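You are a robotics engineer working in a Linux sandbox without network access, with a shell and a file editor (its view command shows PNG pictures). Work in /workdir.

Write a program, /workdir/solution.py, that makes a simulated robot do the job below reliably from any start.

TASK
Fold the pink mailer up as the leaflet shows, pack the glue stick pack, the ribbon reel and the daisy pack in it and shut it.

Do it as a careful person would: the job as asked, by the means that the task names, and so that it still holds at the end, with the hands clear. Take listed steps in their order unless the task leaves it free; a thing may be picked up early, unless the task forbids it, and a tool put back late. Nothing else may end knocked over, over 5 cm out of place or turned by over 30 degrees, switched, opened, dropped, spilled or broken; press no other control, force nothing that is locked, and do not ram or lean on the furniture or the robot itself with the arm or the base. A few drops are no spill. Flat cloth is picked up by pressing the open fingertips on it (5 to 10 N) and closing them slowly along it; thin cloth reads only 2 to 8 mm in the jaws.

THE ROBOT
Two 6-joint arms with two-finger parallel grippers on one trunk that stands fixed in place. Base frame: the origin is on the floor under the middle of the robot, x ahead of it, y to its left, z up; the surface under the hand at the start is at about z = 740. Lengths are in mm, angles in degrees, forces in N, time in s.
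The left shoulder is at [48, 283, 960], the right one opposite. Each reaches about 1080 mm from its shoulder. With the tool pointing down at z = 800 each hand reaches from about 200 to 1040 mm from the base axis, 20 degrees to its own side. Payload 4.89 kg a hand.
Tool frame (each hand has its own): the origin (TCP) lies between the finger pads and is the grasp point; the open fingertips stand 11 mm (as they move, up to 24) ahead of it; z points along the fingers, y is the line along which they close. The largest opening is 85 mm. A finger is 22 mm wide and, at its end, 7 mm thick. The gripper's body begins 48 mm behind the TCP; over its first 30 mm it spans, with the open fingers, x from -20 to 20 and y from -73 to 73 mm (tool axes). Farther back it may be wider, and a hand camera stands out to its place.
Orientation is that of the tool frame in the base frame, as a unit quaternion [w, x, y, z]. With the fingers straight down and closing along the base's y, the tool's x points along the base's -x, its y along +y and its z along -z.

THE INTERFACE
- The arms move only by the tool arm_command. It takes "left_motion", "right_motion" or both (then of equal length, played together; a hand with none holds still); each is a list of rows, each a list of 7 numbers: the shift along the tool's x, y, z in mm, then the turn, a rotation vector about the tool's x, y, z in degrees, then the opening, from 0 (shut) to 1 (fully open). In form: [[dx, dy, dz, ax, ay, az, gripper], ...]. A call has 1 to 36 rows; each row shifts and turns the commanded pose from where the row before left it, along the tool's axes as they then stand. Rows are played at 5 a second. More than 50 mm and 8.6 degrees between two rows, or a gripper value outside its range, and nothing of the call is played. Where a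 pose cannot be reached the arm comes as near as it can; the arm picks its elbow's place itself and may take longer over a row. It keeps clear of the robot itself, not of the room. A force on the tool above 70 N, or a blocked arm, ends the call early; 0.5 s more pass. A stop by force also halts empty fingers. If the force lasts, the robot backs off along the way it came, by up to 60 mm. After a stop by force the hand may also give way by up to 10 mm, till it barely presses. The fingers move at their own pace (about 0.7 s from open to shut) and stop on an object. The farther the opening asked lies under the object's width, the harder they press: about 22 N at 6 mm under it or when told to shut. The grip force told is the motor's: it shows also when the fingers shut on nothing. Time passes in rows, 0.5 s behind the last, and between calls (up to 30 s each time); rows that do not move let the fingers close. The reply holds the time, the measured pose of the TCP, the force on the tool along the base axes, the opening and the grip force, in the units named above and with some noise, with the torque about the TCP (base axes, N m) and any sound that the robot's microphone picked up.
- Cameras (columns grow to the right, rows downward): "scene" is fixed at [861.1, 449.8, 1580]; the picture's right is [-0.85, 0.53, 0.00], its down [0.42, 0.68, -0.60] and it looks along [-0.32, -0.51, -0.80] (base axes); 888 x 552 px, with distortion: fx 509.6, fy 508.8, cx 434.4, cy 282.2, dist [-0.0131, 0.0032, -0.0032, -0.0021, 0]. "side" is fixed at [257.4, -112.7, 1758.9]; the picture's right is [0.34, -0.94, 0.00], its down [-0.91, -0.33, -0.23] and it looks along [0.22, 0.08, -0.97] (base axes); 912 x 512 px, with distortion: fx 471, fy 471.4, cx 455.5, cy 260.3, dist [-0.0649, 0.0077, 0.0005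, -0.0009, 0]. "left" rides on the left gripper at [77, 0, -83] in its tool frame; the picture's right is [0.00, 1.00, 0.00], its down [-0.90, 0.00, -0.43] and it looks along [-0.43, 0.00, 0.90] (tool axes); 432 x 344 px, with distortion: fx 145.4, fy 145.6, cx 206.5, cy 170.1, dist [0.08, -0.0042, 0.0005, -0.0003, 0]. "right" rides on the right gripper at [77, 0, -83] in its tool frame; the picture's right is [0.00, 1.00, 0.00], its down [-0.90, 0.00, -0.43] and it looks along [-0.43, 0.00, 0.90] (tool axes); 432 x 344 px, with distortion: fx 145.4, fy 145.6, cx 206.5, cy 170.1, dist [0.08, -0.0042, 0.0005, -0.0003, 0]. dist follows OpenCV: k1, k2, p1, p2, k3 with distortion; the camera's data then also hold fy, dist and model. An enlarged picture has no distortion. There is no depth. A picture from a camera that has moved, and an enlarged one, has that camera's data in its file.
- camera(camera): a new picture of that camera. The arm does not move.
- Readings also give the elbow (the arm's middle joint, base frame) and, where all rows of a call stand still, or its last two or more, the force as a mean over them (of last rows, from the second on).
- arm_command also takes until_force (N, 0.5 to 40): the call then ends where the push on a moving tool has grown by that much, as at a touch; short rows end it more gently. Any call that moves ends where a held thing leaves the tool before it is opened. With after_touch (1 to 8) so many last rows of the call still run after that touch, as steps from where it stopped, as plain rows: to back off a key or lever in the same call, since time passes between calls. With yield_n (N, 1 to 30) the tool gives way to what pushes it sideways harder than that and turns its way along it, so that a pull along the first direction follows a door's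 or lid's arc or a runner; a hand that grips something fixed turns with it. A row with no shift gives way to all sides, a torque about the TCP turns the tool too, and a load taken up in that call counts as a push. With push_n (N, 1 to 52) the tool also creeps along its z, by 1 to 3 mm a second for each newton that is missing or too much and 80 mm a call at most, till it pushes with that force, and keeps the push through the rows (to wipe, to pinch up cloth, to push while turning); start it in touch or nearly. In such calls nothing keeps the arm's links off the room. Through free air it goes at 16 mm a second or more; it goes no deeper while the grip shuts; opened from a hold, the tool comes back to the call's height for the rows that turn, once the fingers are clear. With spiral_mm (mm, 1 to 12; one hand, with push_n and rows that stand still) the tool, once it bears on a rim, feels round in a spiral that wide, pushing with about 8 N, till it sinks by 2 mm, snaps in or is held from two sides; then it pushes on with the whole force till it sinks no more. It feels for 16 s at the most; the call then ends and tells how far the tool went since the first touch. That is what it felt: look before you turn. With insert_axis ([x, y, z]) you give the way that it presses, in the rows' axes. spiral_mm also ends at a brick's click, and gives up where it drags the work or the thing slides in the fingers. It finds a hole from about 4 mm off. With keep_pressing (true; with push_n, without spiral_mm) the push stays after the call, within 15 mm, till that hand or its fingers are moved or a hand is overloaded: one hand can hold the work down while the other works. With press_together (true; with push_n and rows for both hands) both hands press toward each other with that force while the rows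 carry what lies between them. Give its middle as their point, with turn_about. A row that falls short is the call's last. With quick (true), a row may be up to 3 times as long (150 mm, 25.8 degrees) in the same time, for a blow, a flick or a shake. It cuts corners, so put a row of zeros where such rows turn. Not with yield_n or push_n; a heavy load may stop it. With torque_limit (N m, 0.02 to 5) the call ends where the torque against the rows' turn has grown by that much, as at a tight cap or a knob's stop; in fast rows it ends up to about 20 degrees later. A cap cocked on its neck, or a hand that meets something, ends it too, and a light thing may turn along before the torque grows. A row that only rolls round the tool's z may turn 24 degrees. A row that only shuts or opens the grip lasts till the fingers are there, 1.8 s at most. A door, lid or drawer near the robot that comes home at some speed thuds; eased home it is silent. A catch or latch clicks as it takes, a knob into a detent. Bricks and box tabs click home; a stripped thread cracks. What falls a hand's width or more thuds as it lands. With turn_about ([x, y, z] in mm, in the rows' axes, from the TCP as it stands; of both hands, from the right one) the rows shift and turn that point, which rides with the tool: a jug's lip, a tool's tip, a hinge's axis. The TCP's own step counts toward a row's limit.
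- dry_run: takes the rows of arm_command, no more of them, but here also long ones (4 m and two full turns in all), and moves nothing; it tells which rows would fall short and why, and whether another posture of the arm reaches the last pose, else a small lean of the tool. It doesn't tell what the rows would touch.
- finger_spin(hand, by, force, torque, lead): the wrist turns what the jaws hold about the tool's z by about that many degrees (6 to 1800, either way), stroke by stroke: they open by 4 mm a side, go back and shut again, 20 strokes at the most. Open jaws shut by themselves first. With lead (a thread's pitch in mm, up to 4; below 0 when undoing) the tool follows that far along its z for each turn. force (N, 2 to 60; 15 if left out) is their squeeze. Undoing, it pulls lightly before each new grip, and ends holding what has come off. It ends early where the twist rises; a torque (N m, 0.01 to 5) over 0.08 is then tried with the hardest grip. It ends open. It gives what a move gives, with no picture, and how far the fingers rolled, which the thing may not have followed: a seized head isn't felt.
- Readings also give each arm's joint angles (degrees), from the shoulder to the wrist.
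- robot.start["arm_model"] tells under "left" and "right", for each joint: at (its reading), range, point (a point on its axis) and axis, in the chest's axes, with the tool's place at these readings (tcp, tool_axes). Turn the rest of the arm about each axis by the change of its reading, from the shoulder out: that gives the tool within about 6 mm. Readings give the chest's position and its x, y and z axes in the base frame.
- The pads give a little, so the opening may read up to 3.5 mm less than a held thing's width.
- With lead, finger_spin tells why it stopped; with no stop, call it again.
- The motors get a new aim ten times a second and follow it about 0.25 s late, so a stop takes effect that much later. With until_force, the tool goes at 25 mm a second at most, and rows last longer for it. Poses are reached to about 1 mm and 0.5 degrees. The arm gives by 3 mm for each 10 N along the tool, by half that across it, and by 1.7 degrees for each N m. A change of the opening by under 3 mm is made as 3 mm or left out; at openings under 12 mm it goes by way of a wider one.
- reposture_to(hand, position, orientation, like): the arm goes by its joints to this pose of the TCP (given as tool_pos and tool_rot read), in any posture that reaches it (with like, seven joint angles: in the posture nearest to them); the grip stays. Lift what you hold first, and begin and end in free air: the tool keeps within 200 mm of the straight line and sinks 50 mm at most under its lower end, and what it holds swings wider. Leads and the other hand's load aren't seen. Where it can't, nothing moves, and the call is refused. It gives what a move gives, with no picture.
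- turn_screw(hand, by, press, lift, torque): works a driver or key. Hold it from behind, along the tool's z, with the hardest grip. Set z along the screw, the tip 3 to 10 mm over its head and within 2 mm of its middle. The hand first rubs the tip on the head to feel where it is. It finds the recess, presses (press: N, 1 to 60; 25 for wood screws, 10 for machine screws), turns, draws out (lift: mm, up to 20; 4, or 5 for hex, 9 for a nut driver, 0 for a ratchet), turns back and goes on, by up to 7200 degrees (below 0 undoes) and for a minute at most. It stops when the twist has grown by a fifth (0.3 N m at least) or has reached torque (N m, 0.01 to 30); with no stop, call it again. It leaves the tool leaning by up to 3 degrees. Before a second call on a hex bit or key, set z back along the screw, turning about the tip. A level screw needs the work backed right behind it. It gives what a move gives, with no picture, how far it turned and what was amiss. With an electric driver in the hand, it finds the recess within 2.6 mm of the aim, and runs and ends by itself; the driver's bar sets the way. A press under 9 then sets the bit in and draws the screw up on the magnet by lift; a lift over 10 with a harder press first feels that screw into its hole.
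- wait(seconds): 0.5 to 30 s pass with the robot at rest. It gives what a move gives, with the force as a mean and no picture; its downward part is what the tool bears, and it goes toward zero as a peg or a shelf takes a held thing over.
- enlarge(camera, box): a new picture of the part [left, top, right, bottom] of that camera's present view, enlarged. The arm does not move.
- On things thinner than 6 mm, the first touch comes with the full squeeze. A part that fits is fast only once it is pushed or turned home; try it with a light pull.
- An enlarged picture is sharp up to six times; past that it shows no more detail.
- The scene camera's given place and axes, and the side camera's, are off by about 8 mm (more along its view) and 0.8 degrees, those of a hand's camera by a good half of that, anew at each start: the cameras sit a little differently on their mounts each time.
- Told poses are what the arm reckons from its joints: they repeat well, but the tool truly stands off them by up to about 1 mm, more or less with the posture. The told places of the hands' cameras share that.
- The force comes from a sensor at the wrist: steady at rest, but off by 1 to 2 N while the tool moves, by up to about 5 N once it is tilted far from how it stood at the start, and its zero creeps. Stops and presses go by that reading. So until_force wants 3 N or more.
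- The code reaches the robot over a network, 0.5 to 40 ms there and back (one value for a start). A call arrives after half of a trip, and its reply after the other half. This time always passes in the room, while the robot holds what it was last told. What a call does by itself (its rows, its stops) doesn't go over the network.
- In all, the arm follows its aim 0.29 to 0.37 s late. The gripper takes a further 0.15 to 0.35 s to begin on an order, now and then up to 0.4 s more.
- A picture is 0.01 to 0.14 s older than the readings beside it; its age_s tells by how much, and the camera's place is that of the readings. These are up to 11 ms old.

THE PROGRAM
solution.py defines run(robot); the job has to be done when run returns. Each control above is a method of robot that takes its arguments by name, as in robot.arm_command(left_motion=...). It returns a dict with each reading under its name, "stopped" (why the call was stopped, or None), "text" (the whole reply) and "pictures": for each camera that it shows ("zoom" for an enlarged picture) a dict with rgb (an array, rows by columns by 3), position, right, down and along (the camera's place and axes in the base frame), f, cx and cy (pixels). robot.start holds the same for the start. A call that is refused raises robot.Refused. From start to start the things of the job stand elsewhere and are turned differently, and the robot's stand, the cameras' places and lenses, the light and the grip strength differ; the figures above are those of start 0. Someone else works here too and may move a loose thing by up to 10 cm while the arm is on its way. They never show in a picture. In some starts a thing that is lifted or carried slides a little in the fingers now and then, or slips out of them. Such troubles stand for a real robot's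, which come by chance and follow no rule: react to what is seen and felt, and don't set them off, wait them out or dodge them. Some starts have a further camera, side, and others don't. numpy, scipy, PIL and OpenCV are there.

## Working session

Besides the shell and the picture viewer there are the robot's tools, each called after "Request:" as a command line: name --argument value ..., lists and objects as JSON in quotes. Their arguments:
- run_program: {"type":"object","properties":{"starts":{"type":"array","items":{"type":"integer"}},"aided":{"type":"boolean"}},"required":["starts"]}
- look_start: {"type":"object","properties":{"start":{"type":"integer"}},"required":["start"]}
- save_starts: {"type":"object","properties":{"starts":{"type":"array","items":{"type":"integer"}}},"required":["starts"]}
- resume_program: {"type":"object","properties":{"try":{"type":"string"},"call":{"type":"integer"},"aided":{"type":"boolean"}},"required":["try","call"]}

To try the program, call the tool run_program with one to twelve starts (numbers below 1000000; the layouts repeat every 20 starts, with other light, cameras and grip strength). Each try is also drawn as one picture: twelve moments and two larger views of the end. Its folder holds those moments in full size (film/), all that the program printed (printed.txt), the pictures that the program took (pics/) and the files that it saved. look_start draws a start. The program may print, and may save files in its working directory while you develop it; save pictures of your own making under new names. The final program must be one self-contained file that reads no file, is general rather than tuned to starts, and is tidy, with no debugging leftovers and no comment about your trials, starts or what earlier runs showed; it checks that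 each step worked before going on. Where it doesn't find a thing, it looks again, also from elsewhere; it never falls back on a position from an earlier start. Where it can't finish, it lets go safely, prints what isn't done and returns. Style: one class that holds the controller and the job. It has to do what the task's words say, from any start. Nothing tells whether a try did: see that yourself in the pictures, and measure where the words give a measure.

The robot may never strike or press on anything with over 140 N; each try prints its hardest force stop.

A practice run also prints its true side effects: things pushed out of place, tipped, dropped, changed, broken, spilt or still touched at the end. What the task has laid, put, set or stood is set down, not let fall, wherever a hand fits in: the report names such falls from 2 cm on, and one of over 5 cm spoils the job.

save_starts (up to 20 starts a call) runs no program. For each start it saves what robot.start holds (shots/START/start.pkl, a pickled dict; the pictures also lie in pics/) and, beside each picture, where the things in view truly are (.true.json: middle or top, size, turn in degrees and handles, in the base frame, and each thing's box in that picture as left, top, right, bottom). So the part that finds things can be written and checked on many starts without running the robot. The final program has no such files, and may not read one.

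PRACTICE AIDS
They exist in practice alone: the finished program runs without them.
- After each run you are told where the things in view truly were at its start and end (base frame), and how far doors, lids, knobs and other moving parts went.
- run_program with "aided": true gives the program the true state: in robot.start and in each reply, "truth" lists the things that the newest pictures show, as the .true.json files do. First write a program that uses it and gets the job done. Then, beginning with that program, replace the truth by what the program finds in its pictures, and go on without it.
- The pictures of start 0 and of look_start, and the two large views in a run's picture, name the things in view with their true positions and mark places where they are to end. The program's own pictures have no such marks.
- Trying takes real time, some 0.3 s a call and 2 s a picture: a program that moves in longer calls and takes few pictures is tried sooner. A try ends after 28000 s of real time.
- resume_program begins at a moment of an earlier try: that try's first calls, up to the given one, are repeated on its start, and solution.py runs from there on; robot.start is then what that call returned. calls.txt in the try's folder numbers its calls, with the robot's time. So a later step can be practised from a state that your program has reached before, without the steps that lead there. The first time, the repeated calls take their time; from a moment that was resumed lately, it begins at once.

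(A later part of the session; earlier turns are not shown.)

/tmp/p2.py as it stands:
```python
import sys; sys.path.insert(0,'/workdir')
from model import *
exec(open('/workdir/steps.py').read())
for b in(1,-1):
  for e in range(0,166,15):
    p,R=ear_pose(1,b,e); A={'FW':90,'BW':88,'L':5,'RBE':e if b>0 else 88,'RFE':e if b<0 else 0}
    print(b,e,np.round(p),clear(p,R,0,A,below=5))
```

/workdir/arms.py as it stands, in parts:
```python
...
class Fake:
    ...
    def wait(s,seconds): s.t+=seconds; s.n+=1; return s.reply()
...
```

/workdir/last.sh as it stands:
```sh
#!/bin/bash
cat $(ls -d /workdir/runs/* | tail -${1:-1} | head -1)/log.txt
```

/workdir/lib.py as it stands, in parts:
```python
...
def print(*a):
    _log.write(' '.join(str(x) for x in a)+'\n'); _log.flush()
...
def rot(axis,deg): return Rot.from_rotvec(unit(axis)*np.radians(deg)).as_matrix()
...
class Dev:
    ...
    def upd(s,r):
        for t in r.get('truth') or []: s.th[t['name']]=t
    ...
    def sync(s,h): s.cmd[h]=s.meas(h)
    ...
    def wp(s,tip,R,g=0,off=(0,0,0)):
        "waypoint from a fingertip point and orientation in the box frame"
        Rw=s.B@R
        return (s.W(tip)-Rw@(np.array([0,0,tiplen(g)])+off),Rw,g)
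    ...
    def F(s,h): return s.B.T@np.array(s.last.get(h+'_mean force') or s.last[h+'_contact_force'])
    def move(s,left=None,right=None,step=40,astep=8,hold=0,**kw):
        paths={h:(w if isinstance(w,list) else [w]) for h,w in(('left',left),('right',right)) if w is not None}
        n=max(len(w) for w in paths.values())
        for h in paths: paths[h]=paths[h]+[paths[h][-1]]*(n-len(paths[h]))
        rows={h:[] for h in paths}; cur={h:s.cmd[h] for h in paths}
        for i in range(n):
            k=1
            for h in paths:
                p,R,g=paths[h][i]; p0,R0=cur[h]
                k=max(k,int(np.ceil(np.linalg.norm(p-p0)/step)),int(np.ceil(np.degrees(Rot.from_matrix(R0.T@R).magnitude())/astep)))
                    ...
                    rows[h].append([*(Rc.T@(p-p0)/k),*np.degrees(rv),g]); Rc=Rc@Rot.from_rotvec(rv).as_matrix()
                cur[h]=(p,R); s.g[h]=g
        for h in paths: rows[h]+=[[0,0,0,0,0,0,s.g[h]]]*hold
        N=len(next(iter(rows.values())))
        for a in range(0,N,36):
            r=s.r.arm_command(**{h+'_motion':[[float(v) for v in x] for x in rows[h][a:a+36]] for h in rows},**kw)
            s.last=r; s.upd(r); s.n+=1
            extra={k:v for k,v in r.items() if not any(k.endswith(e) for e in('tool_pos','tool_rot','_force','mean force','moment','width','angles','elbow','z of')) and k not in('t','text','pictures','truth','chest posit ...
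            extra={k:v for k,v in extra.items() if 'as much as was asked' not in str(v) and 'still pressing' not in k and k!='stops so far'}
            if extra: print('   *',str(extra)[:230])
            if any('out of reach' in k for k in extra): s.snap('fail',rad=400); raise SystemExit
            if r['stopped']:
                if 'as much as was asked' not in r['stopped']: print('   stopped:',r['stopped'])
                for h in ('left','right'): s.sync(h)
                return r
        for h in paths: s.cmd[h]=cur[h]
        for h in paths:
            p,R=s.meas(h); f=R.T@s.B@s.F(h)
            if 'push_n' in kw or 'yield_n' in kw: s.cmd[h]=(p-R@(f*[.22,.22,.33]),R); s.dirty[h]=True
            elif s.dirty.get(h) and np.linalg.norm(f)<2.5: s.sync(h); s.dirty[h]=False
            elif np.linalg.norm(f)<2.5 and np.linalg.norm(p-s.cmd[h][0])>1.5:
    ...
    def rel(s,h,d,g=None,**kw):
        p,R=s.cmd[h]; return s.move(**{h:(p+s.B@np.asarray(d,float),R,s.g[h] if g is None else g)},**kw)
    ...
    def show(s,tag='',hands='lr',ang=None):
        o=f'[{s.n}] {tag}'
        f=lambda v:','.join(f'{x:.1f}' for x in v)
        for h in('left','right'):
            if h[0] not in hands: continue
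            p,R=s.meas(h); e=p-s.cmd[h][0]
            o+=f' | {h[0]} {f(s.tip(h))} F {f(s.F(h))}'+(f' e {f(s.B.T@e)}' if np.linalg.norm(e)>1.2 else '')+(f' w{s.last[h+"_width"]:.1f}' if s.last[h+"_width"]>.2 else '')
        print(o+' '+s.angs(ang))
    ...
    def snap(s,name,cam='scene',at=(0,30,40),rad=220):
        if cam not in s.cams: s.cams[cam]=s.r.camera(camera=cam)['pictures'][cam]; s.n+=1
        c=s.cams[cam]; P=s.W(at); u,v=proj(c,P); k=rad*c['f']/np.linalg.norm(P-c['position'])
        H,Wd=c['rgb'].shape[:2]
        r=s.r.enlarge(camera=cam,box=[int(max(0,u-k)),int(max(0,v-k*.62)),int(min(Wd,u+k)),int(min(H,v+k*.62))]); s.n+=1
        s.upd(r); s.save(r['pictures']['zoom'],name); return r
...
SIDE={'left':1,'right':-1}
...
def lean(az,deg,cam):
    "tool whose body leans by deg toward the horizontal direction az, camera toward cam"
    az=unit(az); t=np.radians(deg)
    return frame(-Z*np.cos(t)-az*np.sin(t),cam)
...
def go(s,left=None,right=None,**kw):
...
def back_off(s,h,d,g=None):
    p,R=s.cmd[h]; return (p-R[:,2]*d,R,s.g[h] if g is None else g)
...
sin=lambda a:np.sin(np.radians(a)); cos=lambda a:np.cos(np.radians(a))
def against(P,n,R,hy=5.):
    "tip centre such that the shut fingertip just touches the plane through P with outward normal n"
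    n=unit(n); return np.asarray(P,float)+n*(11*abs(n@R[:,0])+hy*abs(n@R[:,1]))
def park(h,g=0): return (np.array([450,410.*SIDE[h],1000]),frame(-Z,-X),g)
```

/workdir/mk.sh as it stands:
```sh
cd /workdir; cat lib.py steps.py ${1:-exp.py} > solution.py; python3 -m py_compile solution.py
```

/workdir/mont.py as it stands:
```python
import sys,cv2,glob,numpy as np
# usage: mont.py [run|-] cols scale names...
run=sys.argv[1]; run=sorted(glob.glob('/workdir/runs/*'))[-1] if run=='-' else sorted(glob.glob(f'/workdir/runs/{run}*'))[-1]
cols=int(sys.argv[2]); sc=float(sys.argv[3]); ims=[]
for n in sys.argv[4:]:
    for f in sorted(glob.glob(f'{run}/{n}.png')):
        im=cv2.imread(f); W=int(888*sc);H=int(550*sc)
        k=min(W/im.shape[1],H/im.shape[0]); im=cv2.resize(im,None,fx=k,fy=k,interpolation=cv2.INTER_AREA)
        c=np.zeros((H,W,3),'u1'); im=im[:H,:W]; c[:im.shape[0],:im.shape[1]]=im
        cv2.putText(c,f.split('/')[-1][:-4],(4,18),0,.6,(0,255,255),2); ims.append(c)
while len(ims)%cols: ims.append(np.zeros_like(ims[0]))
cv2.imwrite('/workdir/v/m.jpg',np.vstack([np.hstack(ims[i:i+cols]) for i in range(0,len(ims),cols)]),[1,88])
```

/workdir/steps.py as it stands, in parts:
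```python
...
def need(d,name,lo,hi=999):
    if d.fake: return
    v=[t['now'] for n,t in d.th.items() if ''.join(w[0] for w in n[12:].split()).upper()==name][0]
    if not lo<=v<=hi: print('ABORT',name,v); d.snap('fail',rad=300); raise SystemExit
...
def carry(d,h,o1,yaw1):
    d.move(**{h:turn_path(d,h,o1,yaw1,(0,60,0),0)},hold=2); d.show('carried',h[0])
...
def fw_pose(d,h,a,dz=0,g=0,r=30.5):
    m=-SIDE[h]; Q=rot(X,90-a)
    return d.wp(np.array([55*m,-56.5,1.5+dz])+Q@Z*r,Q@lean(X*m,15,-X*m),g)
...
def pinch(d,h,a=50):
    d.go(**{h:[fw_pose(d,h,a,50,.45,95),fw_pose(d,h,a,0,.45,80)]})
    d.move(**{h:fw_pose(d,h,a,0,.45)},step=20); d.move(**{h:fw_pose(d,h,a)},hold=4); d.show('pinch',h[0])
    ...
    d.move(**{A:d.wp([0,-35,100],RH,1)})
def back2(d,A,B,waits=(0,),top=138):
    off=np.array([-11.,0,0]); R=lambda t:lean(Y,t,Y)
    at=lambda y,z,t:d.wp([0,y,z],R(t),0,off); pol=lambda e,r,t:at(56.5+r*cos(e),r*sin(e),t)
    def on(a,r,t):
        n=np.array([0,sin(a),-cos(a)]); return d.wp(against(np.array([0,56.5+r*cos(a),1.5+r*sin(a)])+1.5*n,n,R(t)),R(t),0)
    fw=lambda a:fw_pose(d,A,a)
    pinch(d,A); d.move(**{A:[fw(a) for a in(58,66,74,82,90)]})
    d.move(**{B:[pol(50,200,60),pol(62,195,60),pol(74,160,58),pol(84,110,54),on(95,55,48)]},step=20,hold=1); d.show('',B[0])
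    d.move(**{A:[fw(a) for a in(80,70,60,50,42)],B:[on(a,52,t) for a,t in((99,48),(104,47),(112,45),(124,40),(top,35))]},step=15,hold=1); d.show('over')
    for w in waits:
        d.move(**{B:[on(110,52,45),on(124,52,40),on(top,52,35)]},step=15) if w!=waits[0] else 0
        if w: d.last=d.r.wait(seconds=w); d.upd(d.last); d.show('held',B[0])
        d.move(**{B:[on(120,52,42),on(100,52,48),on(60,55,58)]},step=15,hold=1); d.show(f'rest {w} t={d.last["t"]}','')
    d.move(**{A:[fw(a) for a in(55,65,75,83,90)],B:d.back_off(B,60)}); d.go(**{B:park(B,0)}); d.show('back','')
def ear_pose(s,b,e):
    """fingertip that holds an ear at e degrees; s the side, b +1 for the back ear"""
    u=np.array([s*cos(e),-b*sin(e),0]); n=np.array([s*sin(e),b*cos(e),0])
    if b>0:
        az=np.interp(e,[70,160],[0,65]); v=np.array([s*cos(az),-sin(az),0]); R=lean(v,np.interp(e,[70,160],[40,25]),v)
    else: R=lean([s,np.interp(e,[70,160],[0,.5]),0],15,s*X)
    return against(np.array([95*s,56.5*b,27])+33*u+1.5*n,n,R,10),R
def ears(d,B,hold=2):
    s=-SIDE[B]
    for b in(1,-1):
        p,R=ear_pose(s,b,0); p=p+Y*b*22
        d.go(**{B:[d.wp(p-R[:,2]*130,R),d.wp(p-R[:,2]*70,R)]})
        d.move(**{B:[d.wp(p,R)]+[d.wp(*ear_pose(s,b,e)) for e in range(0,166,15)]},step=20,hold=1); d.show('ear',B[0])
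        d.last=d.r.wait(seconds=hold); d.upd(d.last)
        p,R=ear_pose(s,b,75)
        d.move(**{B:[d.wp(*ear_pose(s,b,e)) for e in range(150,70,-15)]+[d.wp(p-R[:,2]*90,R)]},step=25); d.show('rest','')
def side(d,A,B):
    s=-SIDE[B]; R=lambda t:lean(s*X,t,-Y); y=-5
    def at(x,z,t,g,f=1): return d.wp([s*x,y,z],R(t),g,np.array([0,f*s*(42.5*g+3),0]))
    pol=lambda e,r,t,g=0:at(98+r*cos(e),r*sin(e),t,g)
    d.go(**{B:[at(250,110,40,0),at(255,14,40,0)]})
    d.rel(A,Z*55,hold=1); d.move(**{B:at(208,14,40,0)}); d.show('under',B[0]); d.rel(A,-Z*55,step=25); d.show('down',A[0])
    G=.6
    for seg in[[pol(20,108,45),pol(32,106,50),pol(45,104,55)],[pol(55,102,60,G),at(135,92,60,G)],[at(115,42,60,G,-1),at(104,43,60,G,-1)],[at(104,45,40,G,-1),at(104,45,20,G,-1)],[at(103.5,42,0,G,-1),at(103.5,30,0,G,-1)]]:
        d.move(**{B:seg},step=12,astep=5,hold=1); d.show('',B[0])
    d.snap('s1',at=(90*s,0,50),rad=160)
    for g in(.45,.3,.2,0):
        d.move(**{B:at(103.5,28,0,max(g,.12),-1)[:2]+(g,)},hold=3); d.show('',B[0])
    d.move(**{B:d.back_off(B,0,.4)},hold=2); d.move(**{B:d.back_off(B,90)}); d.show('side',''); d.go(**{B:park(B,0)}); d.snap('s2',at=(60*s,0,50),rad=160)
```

```bash
cd /workdir && ./last.sh
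```

```text
[2] lifted | r 55.2,-81.6,106.5 F -0.5,-1.4,-0.5 e 0.2,0.7,-1.0 w2.8 box 0,0,87,0d,4 FW=29
[4] down | r 55.0,-79.6,20.7 F 0.4,-0.9,1.6 w2.8 box -2,-1,10,0d,9 FW=49 L=1
[6] let go box -2,-2,10,0d,9 BW=1 FW=49 L=1
[9] hold | r 0.8,-11.3,5.6 F -4.2,-5.5,22.9 e -0.9,-2.1,7.5 w85.5 box -1,-2,1,0d,0 BW=9 FW=49 L=7 TF=2
[10]  | l 0.3,234.2,97.6 F 1.9,1.3,-3.0 box -1,-2,1,0d,0 BW=22 FW=49 L=12 TF=4
[11]  | l 0.8,139.1,177.3 F 0.2,1.7,-1.5 e 0.8,1.0,-0.6 box -1,-2,1,0d,0 BW=59 FW=49 L=12 TF=4
[12]  | l 0.7,56.5,191.4 F 1.5,1.7,-1.9 e 0.7,0.7,-1.4 box -1,-2,1,0d,0 BW=84 FW=49 L=10 TF=3
[13]  | l 0.8,226.3,108.5 F 1.1,0.0,-1.3 box -1,-2,1,0d,0 BW=35 FW=49 L=1 TF=1
[17] pinch | r 55.5,-76.2,25.2 F 0.3,-1.1,0.6 w2.8 box -1,-1,2,0d,1 BW=35 FW=49 L=1 TF=1
[19]  | l 1.9,61.6,56.4 F 1.6,3.4,1.8 e 1.9,1.8,-0.6 box -2,-1,2,0d,1 BW=93 FW=89 L=1 TF=1
[20] over | l 2.1,21.3,37.6 F 0.9,2.9,1.8 e 2.0,1.6,-0.8 | r 55.6,-80.5,21.2 F 0.0,-3.8,-1.1 e 0.8,-1.3,-0.5 w3.2 box -3,-4,2,1d,0 BW=135 FW=42 L=1 TF=1
[21] rest 0 t=95.8 box -3,-2,2,0d,0 BW=63 FW=42 L=1 TF=1
[22] held | l 1.2,21.5,38.7 F 1.1,3.3,0.4 e 1.2,1.6,0.4 box -4,-4,5,1d,3 BW=135 FW=45 LBE=-1 RBE=-1 TF=1
[23] rest 3 t=104.0 box -3,-2,2,0d,0 BW=74 FW=42 LBE=-1 RBE=-1 TF=1
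[24] held | l 1.1,20.7,38.6 F 1.4,4.2,0.5 e 0.9,1.0,0.2 box -3,-4,5,1d,3 BW=136 FW=46 LBE=-2 RBE=-2 TF=1
   resync left [ 1.2  0.8 -0.6]
[25] rest 6 t=115.1 box -3,-2,2,0d,0 BW=78 FW=42 LBE=-1 RBE=-1 TF=1
   resync left [1.3 0.2 0.8]
[27] back box -2,0,3,0d,1 BW=73 FW=88 LBE=-1 RBE=-1 TF=1
[28] carried | r 55.8,-56.4,33.0 F 1.3,0.4,1.9 e 0.9,-0.0,1.1 w2.8 box -3,1,3,0d,1 BW=73 FW=88 LBE=-1 RBE=-1 TF=1
[30] ear | l -67.0,35.3,26.1 F 0.4,0.3,-0.7 box -2,2,4,0d,1 BW=72 FW=89 LBE=149 LLW=10 LOW=-2 LWT=1 L=1 RBE=-1 ROW=1 TF=1
[31] rest box -3,1,4,0d,1 BW=72 FW=89 LBE=84 LIW=1 LLW=10 LOW=-2 LWT=1 L=1 RBE=-1 ROW=1 TF=1
[33] ear | l -67.2,-34.3,26.5 F -1.0,1.1,-0.2 box -3,0,4,0d,1 BW=72 FW=89 LBE=84 LFE=164 LIW=1 LLW=10 LOW=-2 LWT=1 L=1 RBE=-1 ROW=1 TF=1
[34] rest box -3,1,4,0d,1 BW=72 FW=89 LBE=84 LFE=92 LIW=1 LLW=10 LOW=-2 LWT=1 L=1 RBE=-1 ROW=1 TF=1
[37] under | l -213.7,-3.7,11.6 F -8.5,3.2,-0.3 e -3.3,1.3,-0.4 box 14,-4,35,2d,18 BW=68 FW=78 LBE=83 LFE=92 LIW=8 LLW=10 LOW=13 LWT=8 L=1 RBE=-1 TF=1
[38] down | r 55.5,-55.7,33.3 F 2.6,-0.8,2.6 e 0.8,0.7,1.3 w3.2 box 3,2,4,0d,1 BW=68 FW=90 LBE=83 LFE=92 LIW=8 LLW=10 LOW=12 LWT=8 L=1 RBE=-1 TF=1
[39]  | l -173.9,-4.9,70.7 F -0.4,1.6,-2.1 box 2,1,3,0d,2 BW=68 FW=88 LBE=83 LFE=92 LIW=8 LLW=10 LOW=41 LWT=8 L=1 RBE=-1 TF=1
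[40]  | l -150.1,-4.4,66.9 F -1.7,1.4,-1.8 w51.5 box 2,1,3,0d,2 BW=68 FW=88 LBE=83 LFE=92 LIW=5 LLW=10 LOW=65 LWT=6 L=1 RBE=-1 TF=1
[41]  | l -91.3,-5.0,67.9 F -4.1,2.6,0.3 e -1.3,0.0,0.1 w52.8 box 2,1,3,0d,1 BW=68 FW=88 LBE=93 LFE=94 LIW=12 LLW=10 LOW=91 LWT=25 L=1 RBE=-1 TF=1
[42]  | l -77.0,-5.0,57.3 F -0.1,-0.5,5.2 e 0.5,0.1,1.6 w56.0 box 2,1,3,0d,1 BW=69 FW=89 LBE=101 LFE=94 LIW=24 LLW=10 LOW=90 LWT=62 L=1 RBE=-1 TF=1
[43]  | l -74.6,-4.1,32.8 F -0.9,-0.7,5.0 e 0.3,0.9,1.2 w58.5 box 2,1,3,0d,1 BW=68 FW=89 LBE=96 LFE=92 LIW=64 LLW=10 LOW=90 LWT=48 L=1 RBE=-1 TF=1
[46]  | l -79.3,-4.8,32.0 F 3.0,-0.5,4.7 e 2.0,0.2,0.8 w57.5 box 2,1,3,0d,1 BW=68 FW=89 LBE=88 LFE=92 LIW=69 LLW=10 LOW=87 LWT=49 L=1 RBE=-1 TF=1
   * {'stopped in row 3 (left hand)': 'the held thing left the tool; the commanded pose is now the measured one'}
   stopped: stopped in row 3 (left hand): the held thing left the tool; the commanded pose is now the measured one
[47]  | l -84.4,-4.8,34.9 F 6.8,-0.5,4.5 w55.5 box 1,1,3,0d,1 BW=68 FW=89 LBE=88 LFE=92 LIW=66 LLW=10 LOW=87 LWT=49 L=1 RBE=-1 TF=1
   * {'stopped in row 4 (left hand)': 'the held thing left the tool; the commanded pose is now the measured one'}
   stopped: stopped in row 4 (left hand): the held thing left the tool; the commanded pose is now the measured one
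[48]  | l -90.8,-4.5,31.9 F 5.5,-0.4,5.6 w45.5 box -1,1,3,0d,1 BW=68 FW=89 LBE=88 LFE=92 LIW=59 LLW=10 LOW=85 LWT=50 L=1 RBE=-1 TF=1
[49]  | l -93.4,-4.8,32.5 F 4.0,0.3,4.9 e 1.9,0.1,2.1 w44.0 box -1,1,3,0d,1 BW=68 FW=89 LBE=87 LFE=92 LIW=60 LLW=10 LOW=85 LWT=49 L=1 RBE=-1 TF=1
   resync left [2.1 0.3 3.7]
   * {'stopped in row 3 (left hand)': 'the held thing left the tool; the commanded pose is now the measured one'}
   stopped: stopped in row 3 (left hand): the held thing left the tool; the commanded pose is now the measured one
[51] side box -1,2,3,0d,1 BW=68 FW=88 LBE=84 LFE=92 LIW=37 LLW=10 LOW=54 LWT=32 L=1 RBE=-1 TF=1
190.1 403.80606484413147
```

```bash
cd /workdir && python3 mont.py - 2 .8 s1 s2; cat runs/029*/calls.txt | sed -n '40,75p' | tr '\n' ';'
```

```text
40 104.0 s arm_command;41 106.3 s arm_command;42 112.8 s wait;43 115.1 s arm_command;44 117.5 s arm_command;45 121.8 s arm_command;46 126.1 s arm_command;47 130.6 s arm_command;48 135.9 s arm_command;49 138.5 s wait;50 142.2 s arm_command;51 144.3 s arm_command;52 148.6 s arm_command;53 151.1 s wait;54 153.8 s arm_command;55 157.6 s arm_command;56 158.9 s arm_command;57 160.0 s arm_command;58 161.3 s arm_command;59 163.4 s arm_command;60 165.1 s arm_command;61 167.2 s arm_command;62 170.6 s arm_command;63 173.2 s arm_command;64 173.2 s camera;65 173.3 s enlarge;66 174.9 s arm_command;67 176.3 s arm_command;68 178.1 s arm_command;69 179.6 s arm_command;70 186.5 s arm_command;71 187.6 s arm_command;72 190.1 s arm_command;73 190.1 s enlarge;
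```

View /workdir/v/m.jpg

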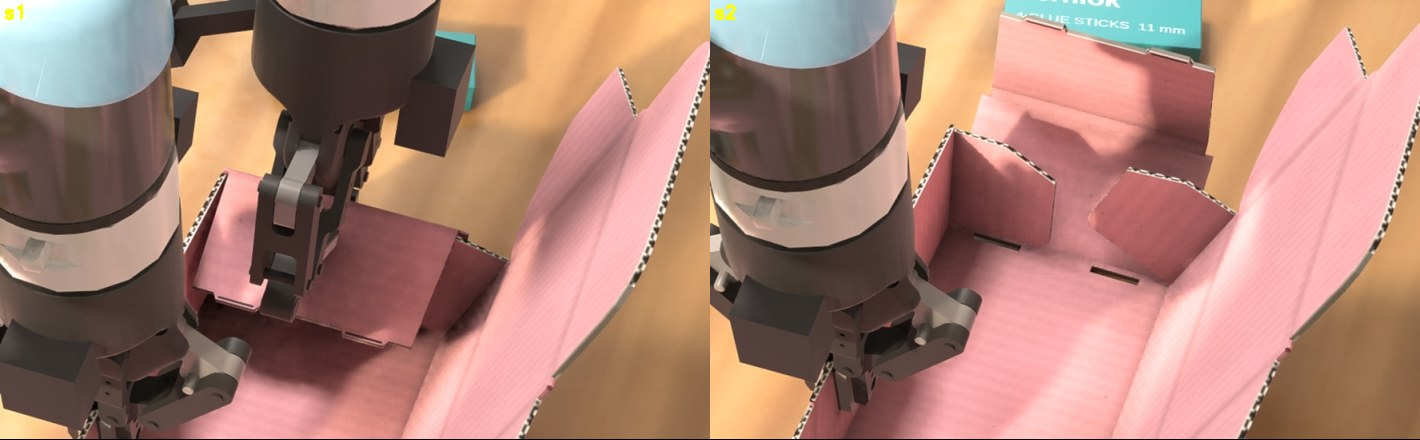

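```bash
cd /workdir && python3 - <<'EOF'
s=open('steps.py').read()
a=s.index("    pinch(d,A); d.move(**{A:[fw(a) for a in(58"); b=s.index("def ear_pose")
s=s[:a]+'''    if not skip:
        pinch(d,A); d.move(**{A:[fw(a) for a in(58,66,74,82,90)]})
        d.move(**{B:[pol(50,200,60),pol(62,195,60),pol(74,160,58),pol(84,110,54),on(95,55,48)]},step=20,hold=1); d.show('',B[0])
    d.move(**{A:[fw(a) for a in(80,70,60,50,45)],B:[on(a,52,t) for a,t in((99,48),(104,47),(112,45),(124,40),(138,35))]},step=15,hold=1); d.show('over')
    for a in(146,top):
        d.move(**{B:on(a,52,28)},hold=8); d.show(a)
    d.last=d.r.wait(seconds=2); d.upd(d.last); d.show('held')
    d.move(**{B:[on(135,52,35),on(120,52,42),on(100,52,48),on(70,55,55),at(130,60,55)]},step=20); d.show('rest','')
    d.move(**{A:[fw(a) for a in(55,65,75,83,90)],B:d.back_off(B,60)}); d.go(**{B:park(B,0)}); d.show('back','')
'''+s[b:]
s=s.replace("def back2(d,A,B,waits=(0,),top=138):","def back2(d,A,B,skip=0,top=154):")
s=s[:s.index('def side')]+'''def side(d,A,B):
    s=-SIDE[B]; R=lambda t:lean(s*X,t,-Y); y=-5
    def at(x,z,t,g,f=1): return d.wp([s*x,y,z],R(t),g,np.array([0,f*s*(42.5*g+3),0]))
    pol=lambda e,r,t,g=0:at(98+r*cos(e),r*sin(e),t,g)
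    d.go(**{B:[at(250,110,40,0),at(255,14,40,0)]})
    d.move(**{A:[fw_pose(d,A,90-48*t,55*t*t) for t in np.linspace(0,1,7)[1:]]},hold=1); d.move(**{B:at(208,14,40,0)}); d.show('under',B[0])
    d.move(**{A:[fw_pose(d,A,42+48*t,55*(1-t)**2) for t in np.linspace(0,1,7)[1:]]}); d.show('down',A[0])
    G=.5
    for seg in[[pol(20,108,45),pol(32,106,50),pol(45,104,55),pol(55,102,60,G),at(135,92,60,G)],[at(115,48,60,G,-1),at(103,48,60,G,-1)],[at(103,50,40,G,-1),at(103,50,20,G,-1)],[at(103,48,0,G,-1)]]:
        d.move(**{B:seg},step=12,astep=6,hold=1); d.show('',B[0])
    for g,z in((.35,40),(.22,34),(0,30)):
        d.move(**{B:at(103,z,0,max(g,.12),-1)[:2]+(g,)},hold=4); d.show('',B[0])
    d.snap('s1',at=(90*s,0,50),rad=160)
    d.rel(B,-Z*8,hold=2); d.show('pull',B[0])
    d.move(**{B:d.back_off(B,0,.4)},hold=2); d.move(**{B:d.back_off(B,90)}); d.show('side',''); d.go(**{B:park(B,0)}); d.snap('s2',at=(60*s,0,50),rad=160)
'''
open('steps.py','w').write(s)
l=open('lib.py').read()
l=l.replace("""            if r['stopped']:
""","""            if r['stopped'] and 'held thing left' in r['stopped'] and retry:
                for h in ('left','right'): s.sync(h)
                print('   (left the tool; again)'); return s.move(**{h:paths[h][-1] for h in paths},step=step,astep=astep,hold=hold,retry=retry-1,**kw)
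            if r['stopped']:
""").replace("hold=0,**kw):\n        paths","hold=0,retry=3,**kw):\n        paths").replace("and k!='stops so far'}","and k!='stops so far' and 'held thing left' not in str(v)}")
open('lib.py','w').write(l)
EOF
cat > exp.py <<'EOF'
def run(robot):
    d=Dev(robot); d.o=np.array([590,-90,740.]); d.g['right']=0; d.g['left']=0
    back2(d,'right','left',1); carry(d,'right',(620,0),-90)
    ears(d,'left'); side(d,'right','left')
    print(d.last['t'],time.time()-d.t0)
EOF
./mk.sh
```

```text
(no output)
```

Request:
resume_program --try "029_start14" --call 35 --aided true

```text
start 14: the program ran to its end; ended at 174 s after 34 calls; force stops 0; side effects: kit box front is still touched; picture: runs/030_start14/film.png
truly, at the start (base frame, mm): pink mailer middle [551.0, -69.0, 741.0], turned -92.0 degrees; glue stick pack middle [592.0, 287.0, 748.0], turned 16.0 degrees; pink mailer inside top [555.0, -69.0, 743.0], turned -92.0 degrees; ribbon reel middle [499.0, -401.0, 749.0], turned 79.0 degrees; daisy pack middle [617.0, -387.0, 749.0], turned 105.0 degrees; pink mailer left back ear middle [643.0, 48.0, 741.0], turned to 0.0 degrees (shut 90.0, open 0.0); pink mailer left outer wall middle [557.0, 61.0, 741.0], turned to -0.0 degrees (shut 90.0, open 0.0); pink mailer left wall top middle [558.0, 96.0, 741.0], turned to 0.0 degrees (shut 90.0, open 0.0); pink mailer left lid wing middle [731.0, 34.0, 741.0], turned to 0.0 degrees (shut 90.0, open 0.0); pink mailer left inner wall middle [560.0, 130.0, 741.0], turned to 0.0 degrees (shut 90.0, open 0.0); pink mailer back wall middle [640.0, -72.0, 741.0], turned to -0.0 degrees (shut 90.0, open 0.0); pink mailer right inner wall middle [543.0, -268.0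, 741.0], turned to 0.0 degrees (shut 90.0, open 0.0); pink mailer lid middle [726.0, -76.0, 741.0], turned to -0.0 degrees (shut 90.0, open 0.0); pink mailer right wall top middle [545.0, -234.0, 741.0], turned to 0.0 degrees (shut 90.0, open 0.0); pink mailer left front ear middle [470.0, 55.0, 741.0], turned to -0.0 degrees (shut 90.0, open 0.0); pink mailer right outer wall middle [546.0, -199.0, 741.0], turned to -0.0 degrees (shut 90.0, open 0.0)
truly, at the end (base frame, mm): pink mailer middle [620.0, -38.0, 748.0], turned -90.0 degrees; glue stick pack middle [592.0, 274.0, 748.0], turned 14.0 degrees; pink mailer inside top [624.0, -38.0, 749.0], turned -90.0 degrees; ribbon reel middle [499.0, -401.0, 749.0], turned 79.0 degrees; daisy pack middle [617.0, -387.0, 749.0], turned 105.0 degrees; pink mailer front wall middle [563.0, -38.0, 785.0], turned to 83.8 degrees (shut 90.0, open 0.0); pink mailer right front ear middle [564.0, -158.0, 785.0], turned to -0.0 degrees (shut 90.0, open 0.0); pink mailer right outer wall middle [620.0, -168.0, 749.0], turned to -0.5 degrees (shut 90.0, open 0.0); pink mailer left front ear middle [562.0, 82.0, 783.0], turned to -0.8 degrees (shut 90.0, open 0.0); pink mailer back wall middle [705.0, -37.0, 753.0], turned to 26.1 degrees (shut 90.0, open 0.0); pink mailer right wall top middle [621.0, -203.0, 749.0], turned to 0.6 degrees (shut 90.0, open 0.0); pink mailer left outer wall middle [619.0, 92.0, 747.0], turned to 0.8 degrees (shut 90.0, open 0.0); pink mailer right back ear middle [705.0, -157.0, 752.0], turned to -4.2 degrees (shut 90.0, open 0.0); pink mailer right inner wall middle [621.0, -237.0, 749.0], turned to 0.0 degrees (shut 90.0, open 0.0); pink mailer left wall top middle [619.0, 127.0, 748.0], turned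 to 0.6 degrees (shut 90.0, open 0.0); pink mailer left back ear middle [701.0, 82.0, 758.0], turned to 15.2 degrees (shut 90.0, open 0.0)
truly, parts that move: pink mailer left back ear turns from 90 (shut) to 0 (open) degrees: 0 at the start, -23.7 to 33.5 on the way, 15.2 at the end; pink mailer left outer wall turns from 90 (shut) to 0 (open) degrees: -0 at the start, -13.4 to 2.6 on the way, 0.8 at the end; pink mailer left wall top turns from 90 (shut) to 0 (open) degrees: 0 at the start, 0 to 7.7 on the way, 0.6 at the end; pink mailer left lid wing turns from 90 (shut) to 0 (open) degrees: 0 at the start, -48.5 to 0 on the way, -18.7 at the end; pink mailer left inner wall turns from 90 (shut) to 0 (open) degrees: 0 at the start, 0 to 2.5 on the way, 0.7 at the end; pink mailer back wall turns from 90 (shut) to 0 (open) degrees: -0 at the start, -0.2 to 146.5 on the way, 26.1 at the end; pink mailer right inner wall turns from 90 (shut) to 0 (open) degrees: 0 at the start, 0 to 0.1 on the way, 0 at the end; pink mailer lid turns from 90 (shut) to 0 (open) degrees: -0 at the start, -10.4 to 55.7 on the way, 55.7 at the end
```

```bash
cd /workdir && ./last.sh; python3 mont.py - 2 .8 s1 s2
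```

```text
[1] over | l 0.5,19.9,39.1 F 0.7,3.8,1.8 | r 55.1,-78.6,22.8 F 0.1,-4.9,-1.3 w3.2 box -1,-3,2,1d,0 BW=136 FW=46 LBE=-1 L=1 RBE=-1 TF=1
[2] 146 | l 0.6,15.8,34.8 F -0.6,6.4,6.3 e 0.6,1.0,2.0 | r 55.2,-79.6,22.9 F 1.6,-7.7,-3.4 e 0.4,-1.3,0.1 w2.8 box -1,-4,1,1d,0 BW=141 FW=46 LBE=-10 L=-3 RBE=-10
[3] 154 | l 0.9,11.8,31.0 F -1.7,9.5,12.1 e 0.8,1.3,4.9 | r 55.3,-80.1,22.9 F 2.4,-8.8,-3.5 e 0.5,-1.8,0.1 w2.8 box -1,-4,1,1d,0 BW=146 FW=46 LBE=-21 L=-10 RBE=-21
[3] held | l 0.8,11.4,30.5 F -0.9,7.3,10.4 e 0.8,0.9,4.4 | r 55.5,-80.1,22.9 F 2.5,-8.8,-3.5 e 0.6,-1.8,0.1 w2.8 box -1,-4,1,1d,0 BW=146 FW=46 LBE=-24 L=-10 RBE=-24 TF=-1
   resync left [-0.3 -1.  -1.3]
[4] rest box -1,-1,2,1d,0 BW=84 FW=45 LBE=-8 RBE=-8 TF=-1
   resync left [2.7 0.1 2. ]
[6] back box 0,0,3,0d,1 BW=79 FW=89 LBE=-8 RBE=-8 TF=-1
[7] carried | r 54.7,-57.1,32.1 F 1.2,0.2,1.7 w2.8 box -1,0,3,0d,1 BW=79 FW=89 LBE=-8 RBE=-8 TF=-1
   resync left [ 0.6 -1.5 -0.9]
[9] ear | l -75.1,41.0,31.7 F -24.5,12.8,6.3 e -8.8,5.2,4.5 box 49,-5,7,0d,3 BW=112 FW=91 LBE=32 LIW=2 LLW=-8 LOW=-13 LWT=8 L=-5 RBE=-8 ROW=3 TF=-1
[10] rest box -6,-13,60,33d,37 BW=7 FW=106 LBE=16 LFE=-2 LIW=2 LLW=-48 LOW=3 LWT=3 L=56 RBE=-8 ROW=1 RWT=1 TF=-1
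[12] ear | l -66.7,-34.3,27.1 F -0.5,0.7,0.1 box 38,-1,8,0d,6 BW=22 FW=84 LBE=15 LFE=-1 LIW=1 LLW=-48 LOW=2 LWT=1 L=56 RBE=-5 TF=-1
[13] rest box 38,-1,9,0d,6 BW=22 FW=84 LBE=15 LFE=-1 LIW=1 LLW=-48 LOW=2 L=56 RBE=-5 TF=-1
[16] under | l -210.6,-5.3,12.4 F -0.4,0.6,-0.8 box 38,-11,51,0d,14 BW=25 FW=28 LBE=15 LFE=-1 LIW=1 LLW=-48 L=56 RBE=-6 TF=-1
[17] down | r 54.4,-57.0,31.7 F 0.2,-0.2,0.8 w3.2 box 38,-0,8,0d,6 BW=26 FW=84 LBE=15 LFE=-1 LIW=1 LLW=-48 LOW=1 L=56 RBE=-4 TF=-1
[18]  | l -147.7,-5.0,71.3 F -0.7,0.9,-1.2 w42.8 box 38,-0,8,0d,6 BW=26 FW=84 LBE=15 LFE=-1 LIW=1 LLW=-48 LOW=1 L=56 RBE=-4 TF=-1
[19]  | l -91.3,-5.1,69.7 F -0.8,1.2,-1.7 w42.8 box 38,-0,8,0d,6 BW=26 FW=84 LBE=15 LFE=-1 LIW=1 LLW=-19 LOW=1 L=56 RBE=-4 TF=-1
[20]  | l -80.5,-4.8,59.1 F -0.4,0.6,0.1 w42.8 box 38,-0,8,0d,6 BW=26 FW=84 LBE=15 LFE=-1 LIW=1 LLW=-19 LOW=1 L=56 RBE=-4 TF=-1
[21]  | l -79.0,-4.8,48.7 F -0.5,0.7,0.0 w42.8 box 38,-0,8,0d,6 BW=26 FW=84 LBE=15 LFE=-1 LIW=1 LLW=-19 LOW=1 L=56 RBE=-4 TF=-1
[22]  | l -85.6,-5.1,40.9 F 0.2,0.2,0.3 w30.0 box 38,-0,8,0d,6 BW=26 FW=84 LBE=15 LFE=-1 LIW=1 LLW=-19 LOW=1 L=56 RBE=-4 TF=-1
[23]  | l -91.2,-4.9,34.5 F -0.1,0.1,-0.1 w18.8 box 38,-0,8,0d,6 BW=26 FW=84 LBE=15 LFE=-1 LIW=1 LLW=-19 LOW=1 L=56 RBE=-4 TF=-1
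[24]  | l -95.2,-4.7,31.1 F 0.5,0.1,0.1 box 38,-0,8,0d,6 BW=26 FW=84 LBE=15 LFE=-1 LIW=1 LLW=-19 LOW=1 L=56 RBE=-4 TF=-1
[27] pull | l -95.0,-4.9,22.7 F -0.1,0.3,0.2 box 38,-0,8,0d,6 BW=26 FW=84 LBE=15 LFE=-1 LIW=1 LLW=-19 LOW=1 L=56 RBE=-4 TF=-1
[29] side box 38,-0,8,0d,6 BW=26 FW=84 LBE=15 LFE=-1 LIW=1 LLW=-19 LOW=1 L=56 RBE=-4 TF=-1
173.5 220.92128920555115
```

```bash
cd /workdir && python3 - <<'EOF'
s=open('steps.py').read()
a=s.index("def ear_pose"); b=s.index("def side")
s=s[:a]+'''def ear_pose(s,b,e):
    """fingertip that holds an ear at e degrees; s the side, b +1 for the back ear"""
    u=np.array([s*cos(e),-b*sin(e),0]); n=np.array([s*sin(e),b*cos(e),0]); z=27
    if b>0:
        az=np.interp(e,[0,60,90,160],[-25,0,12,65]); v=np.array([s*cos(az),-sin(az),0]); R=lean(v,np.interp(e,[70,160],[40,25]),v); z=np.interp(e,[0,70],[12,24])
    else: R=lean([s,np.interp(e,[70,160],[0,.5]),0],15,s*X)
    return against(np.array([95*s,56.5*b,z])+36*u+1.5*n,n,R,8),R
def ears(d,B,hold=2):
    s=-SIDE[B]
    for b in(1,-1):
        p,R=ear_pose(s,b,0); p=p+Y*b*25
        d.go(**{B:[d.wp(p-R[:,2]*130,R),d.wp(p-R[:,2]*70,R)]})
        d.move(**{B:[d.wp(p,R)]+[d.wp(*ear_pose(s,b,e)) for e in range(0,61,15)]},step=20); d.show('ear',B[0]); need(d,'BW',60,92)
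        d.move(**{B:[d.wp(*ear_pose(s,b,e)) for e in range(75,166,15)]},step=20,hold=5*hold); d.show('ear',B[0])
        p,R=ear_pose(s,b,75)
        d.move(**{B:[d.wp(*ear_pose(s,b,e)) for e in range(150,70,-15)]+[d.wp(p-R[:,2]*90,R)]},step=25); d.show('rest','')
'''+s[b:]
open('steps.py','w').write(s)
EOF
cat > exp.py <<'EOF'
def run(robot):
    d=Dev(robot); d.o=np.array([620,0,740.]); d.B=rot(Z,-90); d.g['right']=0; d.g['left']=0
    ears(d,'left'); side(d,'right','left')
    print(d.last['t'],time.time()-d.t0)
EOF
./mk.sh; sed -i 's/.BW.:88,.L.:5/"BW":80,"L":0/' /tmp/p2.py; python3 /tmp/p2.py | head -12; sed -n 36,44p runs/030*/calls.txt
```

```text
1 0 [131.  69.  12.] back-RBE:-4 pad-RBE:-1 inner-RBE:2 link-RBE:2 pad-table:5
1 15 [133.  60.  15.] back-RBE:-2 pad-RBE:-1 pad-ROW:5 inner-RBE:5
1 30 [133.  50.  17.] back-RBE:-2 pad-RBE:-1
1 45 [130.  40.  20.] pad-RBE:-1 back-RBE:-1
1 60 [124.  32.  22.] pad-RBE:-1 back-RBE:1
1 75 [116.  25.  24.] pad-RBE:0 back-RBE:2
1 90 [107.  20.  24.] pad-RBE:1 back-RBE:4
1 105 [97. 19. 24.] pad-RBE:1
1 120 [87. 20. 24.] pad-RBE:2
1 135 [78. 23. 24.] pad-RBE:3
1 150 [70. 28. 24.] pad-RBE:4
1 165 [64. 35. 24.] pad-RBE:5
36 92.6 s arm_command
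37 95.1 s arm_command
38 97.6 s arm_command
39 100.1 s wait
40 102.7 s arm_command
41 105.1 s arm_command
42 109.4 s arm_command
43 113.8 s arm_command
44 118.3 s arm_command
```

```bash
cd /workdir && sed -i 's/\[-25,0,12,65\]/[-35,-5,12,65]/; s/36\*u+1.5\*n,n,R,8)/36*u+1.5*n,n,R,8 if b>0 else 10)/' steps.py && ./mk.sh
```

```text
(no output)
```

Request:
resume_program --try "030_start14" --call 43 --aided true

```text
start 14: the program ran to its end; ended at 182 s after 27 calls; force stops 0; side effects: kit box front is still touched; picture: runs/031_start14/film.png
truly, at the start (base frame, mm): pink mailer middle [551.0, -69.0, 741.0], turned -92.0 degrees; glue stick pack middle [592.0, 287.0, 748.0], turned 16.0 degrees; pink mailer inside top [555.0, -69.0, 743.0], turned -92.0 degrees; ribbon reel middle [499.0, -401.0, 749.0], turned 79.0 degrees; daisy pack middle [617.0, -387.0, 749.0], turned 105.0 degrees; pink mailer left back ear middle [643.0, 48.0, 741.0], turned to 0.0 degrees (shut 90.0, open 0.0); pink mailer left outer wall middle [557.0, 61.0, 741.0], turned to -0.0 degrees (shut 90.0, open 0.0); pink mailer left wall top middle [558.0, 96.0, 741.0], turned to 0.0 degrees (shut 90.0, open 0.0); pink mailer left lid wing middle [731.0, 34.0, 741.0], turned to 0.0 degrees (shut 90.0, open 0.0); pink mailer left inner wall middle [560.0, 130.0, 741.0], turned to 0.0 degrees (shut 90.0, open 0.0); pink mailer back wall middle [640.0, -72.0, 741.0], turned to -0.0 degrees (shut 90.0, open 0.0); pink mailer right inner wall middle [543.0, -268.0, 741.0], turned to 0.0 degrees (shut 90.0, open 0.0); pink mailer lid middle [726.0, -76.0, 741.0], turned to -0.0 degrees (shut 90.0, open 0.0); pink mailer right wall top middle [545.0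, -234.0, 741.0], turned to 0.0 degrees (shut 90.0, open 0.0); pink mailer left front ear middle [470.0, 55.0, 741.0], turned to -0.0 degrees (shut 90.0, open 0.0); pink mailer right outer wall middle [546.0, -199.0, 741.0], turned to -0.0 degrees (shut 90.0, open 0.0)
truly, at the end (base frame, mm): pink mailer middle [620.0, 1.0, 742.0], turned -90.0 degrees; glue stick pack middle [593.0, 272.0, 748.0], turned 14.0 degrees; pink mailer inside top [624.0, 1.0, 743.0], turned -90.0 degrees; ribbon reel middle [499.0, -401.0, 749.0], turned 79.0 degrees; daisy pack middle [617.0, -387.0, 749.0], turned 105.0 degrees; pink mailer right front ear middle [564.0, -119.0, 772.0], turned to -0.0 degrees (shut 90.0, open 0.0); pink mailer front wall middle [564.0, 1.0, 774.0], turned to 89.5 degrees (shut 90.0, open 0.0); pink mailer right outer wall middle [621.0, -129.0, 742.0], turned to 0.3 degrees (shut 90.0, open 0.0); pink mailer right wall top middle [621.0, -164.0, 742.0], turned to 0.2 degrees (shut 90.0, open 0.0); pink mailer back wall middle [685.0, 1.0, 772.0], turned to 75.5 degrees (shut 90.0, open 0.0); pink mailer right back ear middle [689.0, -118.0, 770.0], turned to -8.4 degrees (shut 90.0, open 0.0); pink mailer right inner wall middle [621.0, -198.0, 743.0], turned to 0.1 degrees (shut 90.0, open 0.0); pink mailer left front ear middle [589.0, 96.0, 773.0], turned to 90.5 degrees (shut 90.0, open 0.0); pink mailer right lid wing middle [708.0, -109.0, 856.0], turned to 0.2 degrees (shut 90.0, open 0.0); pink mailer lid middle [707.0, 1.0, 856.0], turned to -0.1 degrees (shut 90.0, open 0.0); pink mailer left inner wall middle [621.0, 115.0, 815.0], turned to 63.6 degrees (shut 90.0, open 0.0)
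truly, parts that move: pink mailer left back ear turns from 90 (shut) to 0 (open) degrees: 0 at the start, -23.7 to 152.1 on the way, 84 at the end; pink mailer left outer wall turns from 90 (shut) to 0 (open) degrees: -0 at the start, -0 to 90.5 on the way, 50.4 at the end; pink mailer left wall top turns from 90 (shut) to 0 (open) degrees: 0 at the start, 0 to 64.6 on the way, 32 at the end; pink mailer left lid wing turns from 90 (shut) to 0 (open) degrees: 0 at the start, 0 to 0 on the way, 0 at the end; pink mailer left inner wall turns from 90 (shut) to 0 (open) degrees: 0 at the start, 0 to 107.5 on the way, 63.6 at the end; pink mailer back wall turns from 90 (shut) to 0 (open) degrees: -0 at the start, -0 to 146.5 on the way, 75.5 at the end; pink mailer right inner wall turns from 90 (shut) to 0 (open) degrees: 0 at the start, 0 to 0.1 on the way, 0.1 at the end; pink mailer lid turns from 90 (shut) to 0 (open) degrees: -0 at the start, -10.4 to 1.1 on the way, -0.1 at the end
```

```bash
cd /workdir && ./last.sh; python3 mont.py - 2 .8 s1 s2 fail
```

```text
   resync left [ 0.6 -1.3 -0.3]
[2] ear | l -123.4,31.3,22.8 F -1.2,2.0,-1.0 box -2,-1,3,1d,1 BW=83 FW=89 LBE=61 RBE=-8
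[3] ear | l -63.1,34.5,24.3 F 0.4,0.1,-1.0 box -1,0,2,0d,1 BW=73 FW=89 LBE=152 RBE=-8
[4] rest box -1,0,2,0d,1 BW=73 FW=89 LBE=84 RBE=-8
[6] ear | l -125.7,-33.7,26.8 F -0.4,-0.7,0.0 e 1.0,-0.6,-0.2 box 0,1,2,-1d,1 BW=73 FW=89 LBE=84 LFE=54 RBE=-8
[7] ear | l -63.2,-34.0,27.0 F -1.1,0.9,-0.1 box -1,0,2,0d,1 BW=73 FW=89 LBE=84 LFE=164 RBE=-8
[8] rest box -1,0,2,0d,1 BW=73 FW=89 LBE=84 LFE=91 RBE=-8
[11] under | l -212.1,-4.3,12.9 F -10.3,3.1,-1.3 e -1.8,0.7,0.8 box 4,-2,45,0d,10 BW=73 FW=33 LBE=84 LFE=90 LIW=4 LOW=1 LWT=4 RBE=-8
[12] down | r 55.2,-56.1,32.2 F 1.3,0.7,2.1 w2.8 box 0,1,2,0d,0 BW=73 FW=89 LBE=84 LFE=90 LIW=8 LOW=13 LWT=8 RBE=-8
[13]  | l -146.0,-5.0,71.5 F -1.4,1.1,-1.5 e 1.2,-0.1,0.5 w42.5 box 0,1,2,0d,0 BW=73 FW=90 LBE=84 LFE=90 LIW=6 LOW=67 LWT=7 RBE=-8
[14]  | l -91.0,-5.1,70.1 F -4.5,1.1,0.3 w43.5 box 1,1,2,0d,0 BW=73 FW=90 LBE=92 LFE=92 LIW=12 LOW=90 LWT=25 RBE=-8
[15]  | l -79.3,-4.5,60.8 F -2.3,2.1,3.0 e 1.0,0.4,2.1 w45.2 box 1,1,2,0d,0 BW=73 FW=90 LBE=100 LFE=92 LIW=21 LOW=90 LWT=65 RBE=-8
[16]  | l -78.4,-4.5,51.9 F -3.5,0.8,7.5 e 0.5,0.4,3.2 w47.5 box 0,1,2,0d,0 BW=73 FW=90 LBE=98 LFE=93 LIW=51 LOW=90 LWT=57 RBE=-8
[17]  | l -83.7,-4.5,46.0 F 0.4,-0.9,11.6 e 1.5,0.4,5.1 w38.5 box 0,1,2,0d,0 BW=73 FW=90 LBE=91 LFE=91 LIW=98 LOW=90 LWT=42 RBE=-8
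[18]  | l -85.1,-4.3,45.3 F 6.8,-3.5,20.6 e 5.5,0.5,9.9 w37.2 box 0,1,2,0d,0 BW=74 FW=90 LBE=89 LFE=91 LIW=105 LOW=89 LWT=39 RBE=-8
[19]  | l -86.6,-4.4,41.2 F 16.4,-2.6,20.3 e 8.1,0.4,9.2 w40.8 box -3,2,2,0d,0 BW=74 FW=90 LBE=89 LFE=90 LIW=107 LOW=89 LWT=38 RBE=-8
[22] pull | l -87.3,-5.2,29.8 F 17.5,-1.8,10.3 e 7.5,-0.3,4.6 w49.2 box -6,1,2,0d,0 BW=74 FW=89 LBE=89 LFE=90 LIW=108 LOW=89 LWT=38 RBE=-8
   (left the tool; again)
[25] side box -1,0,2,0d,0 BW=75 FW=90 LBE=84 LFE=90 LIW=64 LOW=50 LWT=32 RBE=-8
182.3 196.84731554985046
```

View /workdir/v/m.jpg

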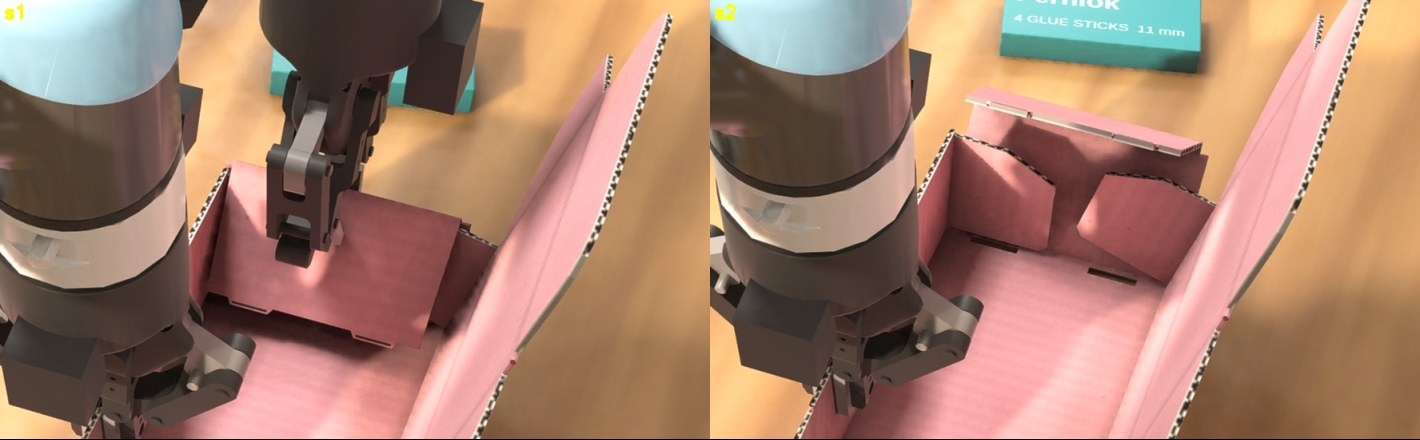

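```bash
cd /workdir && python3 - <<'EOF'
s=open('steps.py').read()
s=s.replace("[fw(a) for a in(80,70,60,50,45)]","[fw(a) for a in(78,66,54,42,32)]").replace("for a in(146,top):\n        d.move(**{B:on(a,52,28)},hold=8)","for a in(150,158,top):\n        d.move(**{B:on(a,50,24)},hold=3)").replace("top=154","top=165").replace("wait(seconds=2); d.upd(d.last); d.show('held')","wait(seconds=4); d.upd(d.last); d.show('held')")
s=s.replace("d.show('rest','')\n    d.move(**{A:[fw(a) for a in(55,","d.show('rest','')\n    d.last=d.r.wait(seconds=3); d.upd(d.last); d.show('later','')\n    d.move(**{A:[fw(a) for a in(43,55,")
s=s.replace("z=np.interp(e,[0,70],[12,24])","z=np.interp(e,[0,60,100],[12,16,12])").replace("[d.wp(p,R)]+[d.wp(*ear_pose(s,b,e)) for e in range(0,61,15)]","[d.wp(p+Y*b*8*(b>0),R)]+[d.wp(*ear_pose(s,b,e)) for e in range(-30*(b>0),61,15)]").replace("p,R=ear_pose(s,b,0); p=p+Y*b*25","p,R=ear_pose(s,b,-30*(b>0)); p=p+Y*b*22")
s=s.replace("fw_pose(d,A,90-48*t,55*t*t)","fw_pose(d,A,90-55*t,70*t*t)").replace("fw_pose(d,A,42+48*t,55*(1-t)**2)","fw_pose(d,A,35+55*t,70*(1-t)**2)")
s=s.replace("d.move(**{B:at(103,z,0,max(g,.12),-1)[:2]+(g,)},hold=4); d.show('',B[0])","d.move(**{B:at(103,z,0,max(g,.12),-1)[:2]+(g,)},hold=4); d.show('',B[0]); need(d,'LWT' if s<0 else 'RWT',50)")
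open('steps.py','w').write(s)
EOF
cat > exp.py <<'EOF'
def run(robot):
    d=Dev(robot); d.o=np.array([590,-90,740.]); d.g['right']=0; d.g['left']=0
    back2(d,'right','left',1); carry(d,'right',(620,0),-90)
    ears(d,'left'); side(d,'right','left')
    print(d.last['t'],time.time()-d.t0)
EOF
./mk.sh
```

```text
(no output)
```

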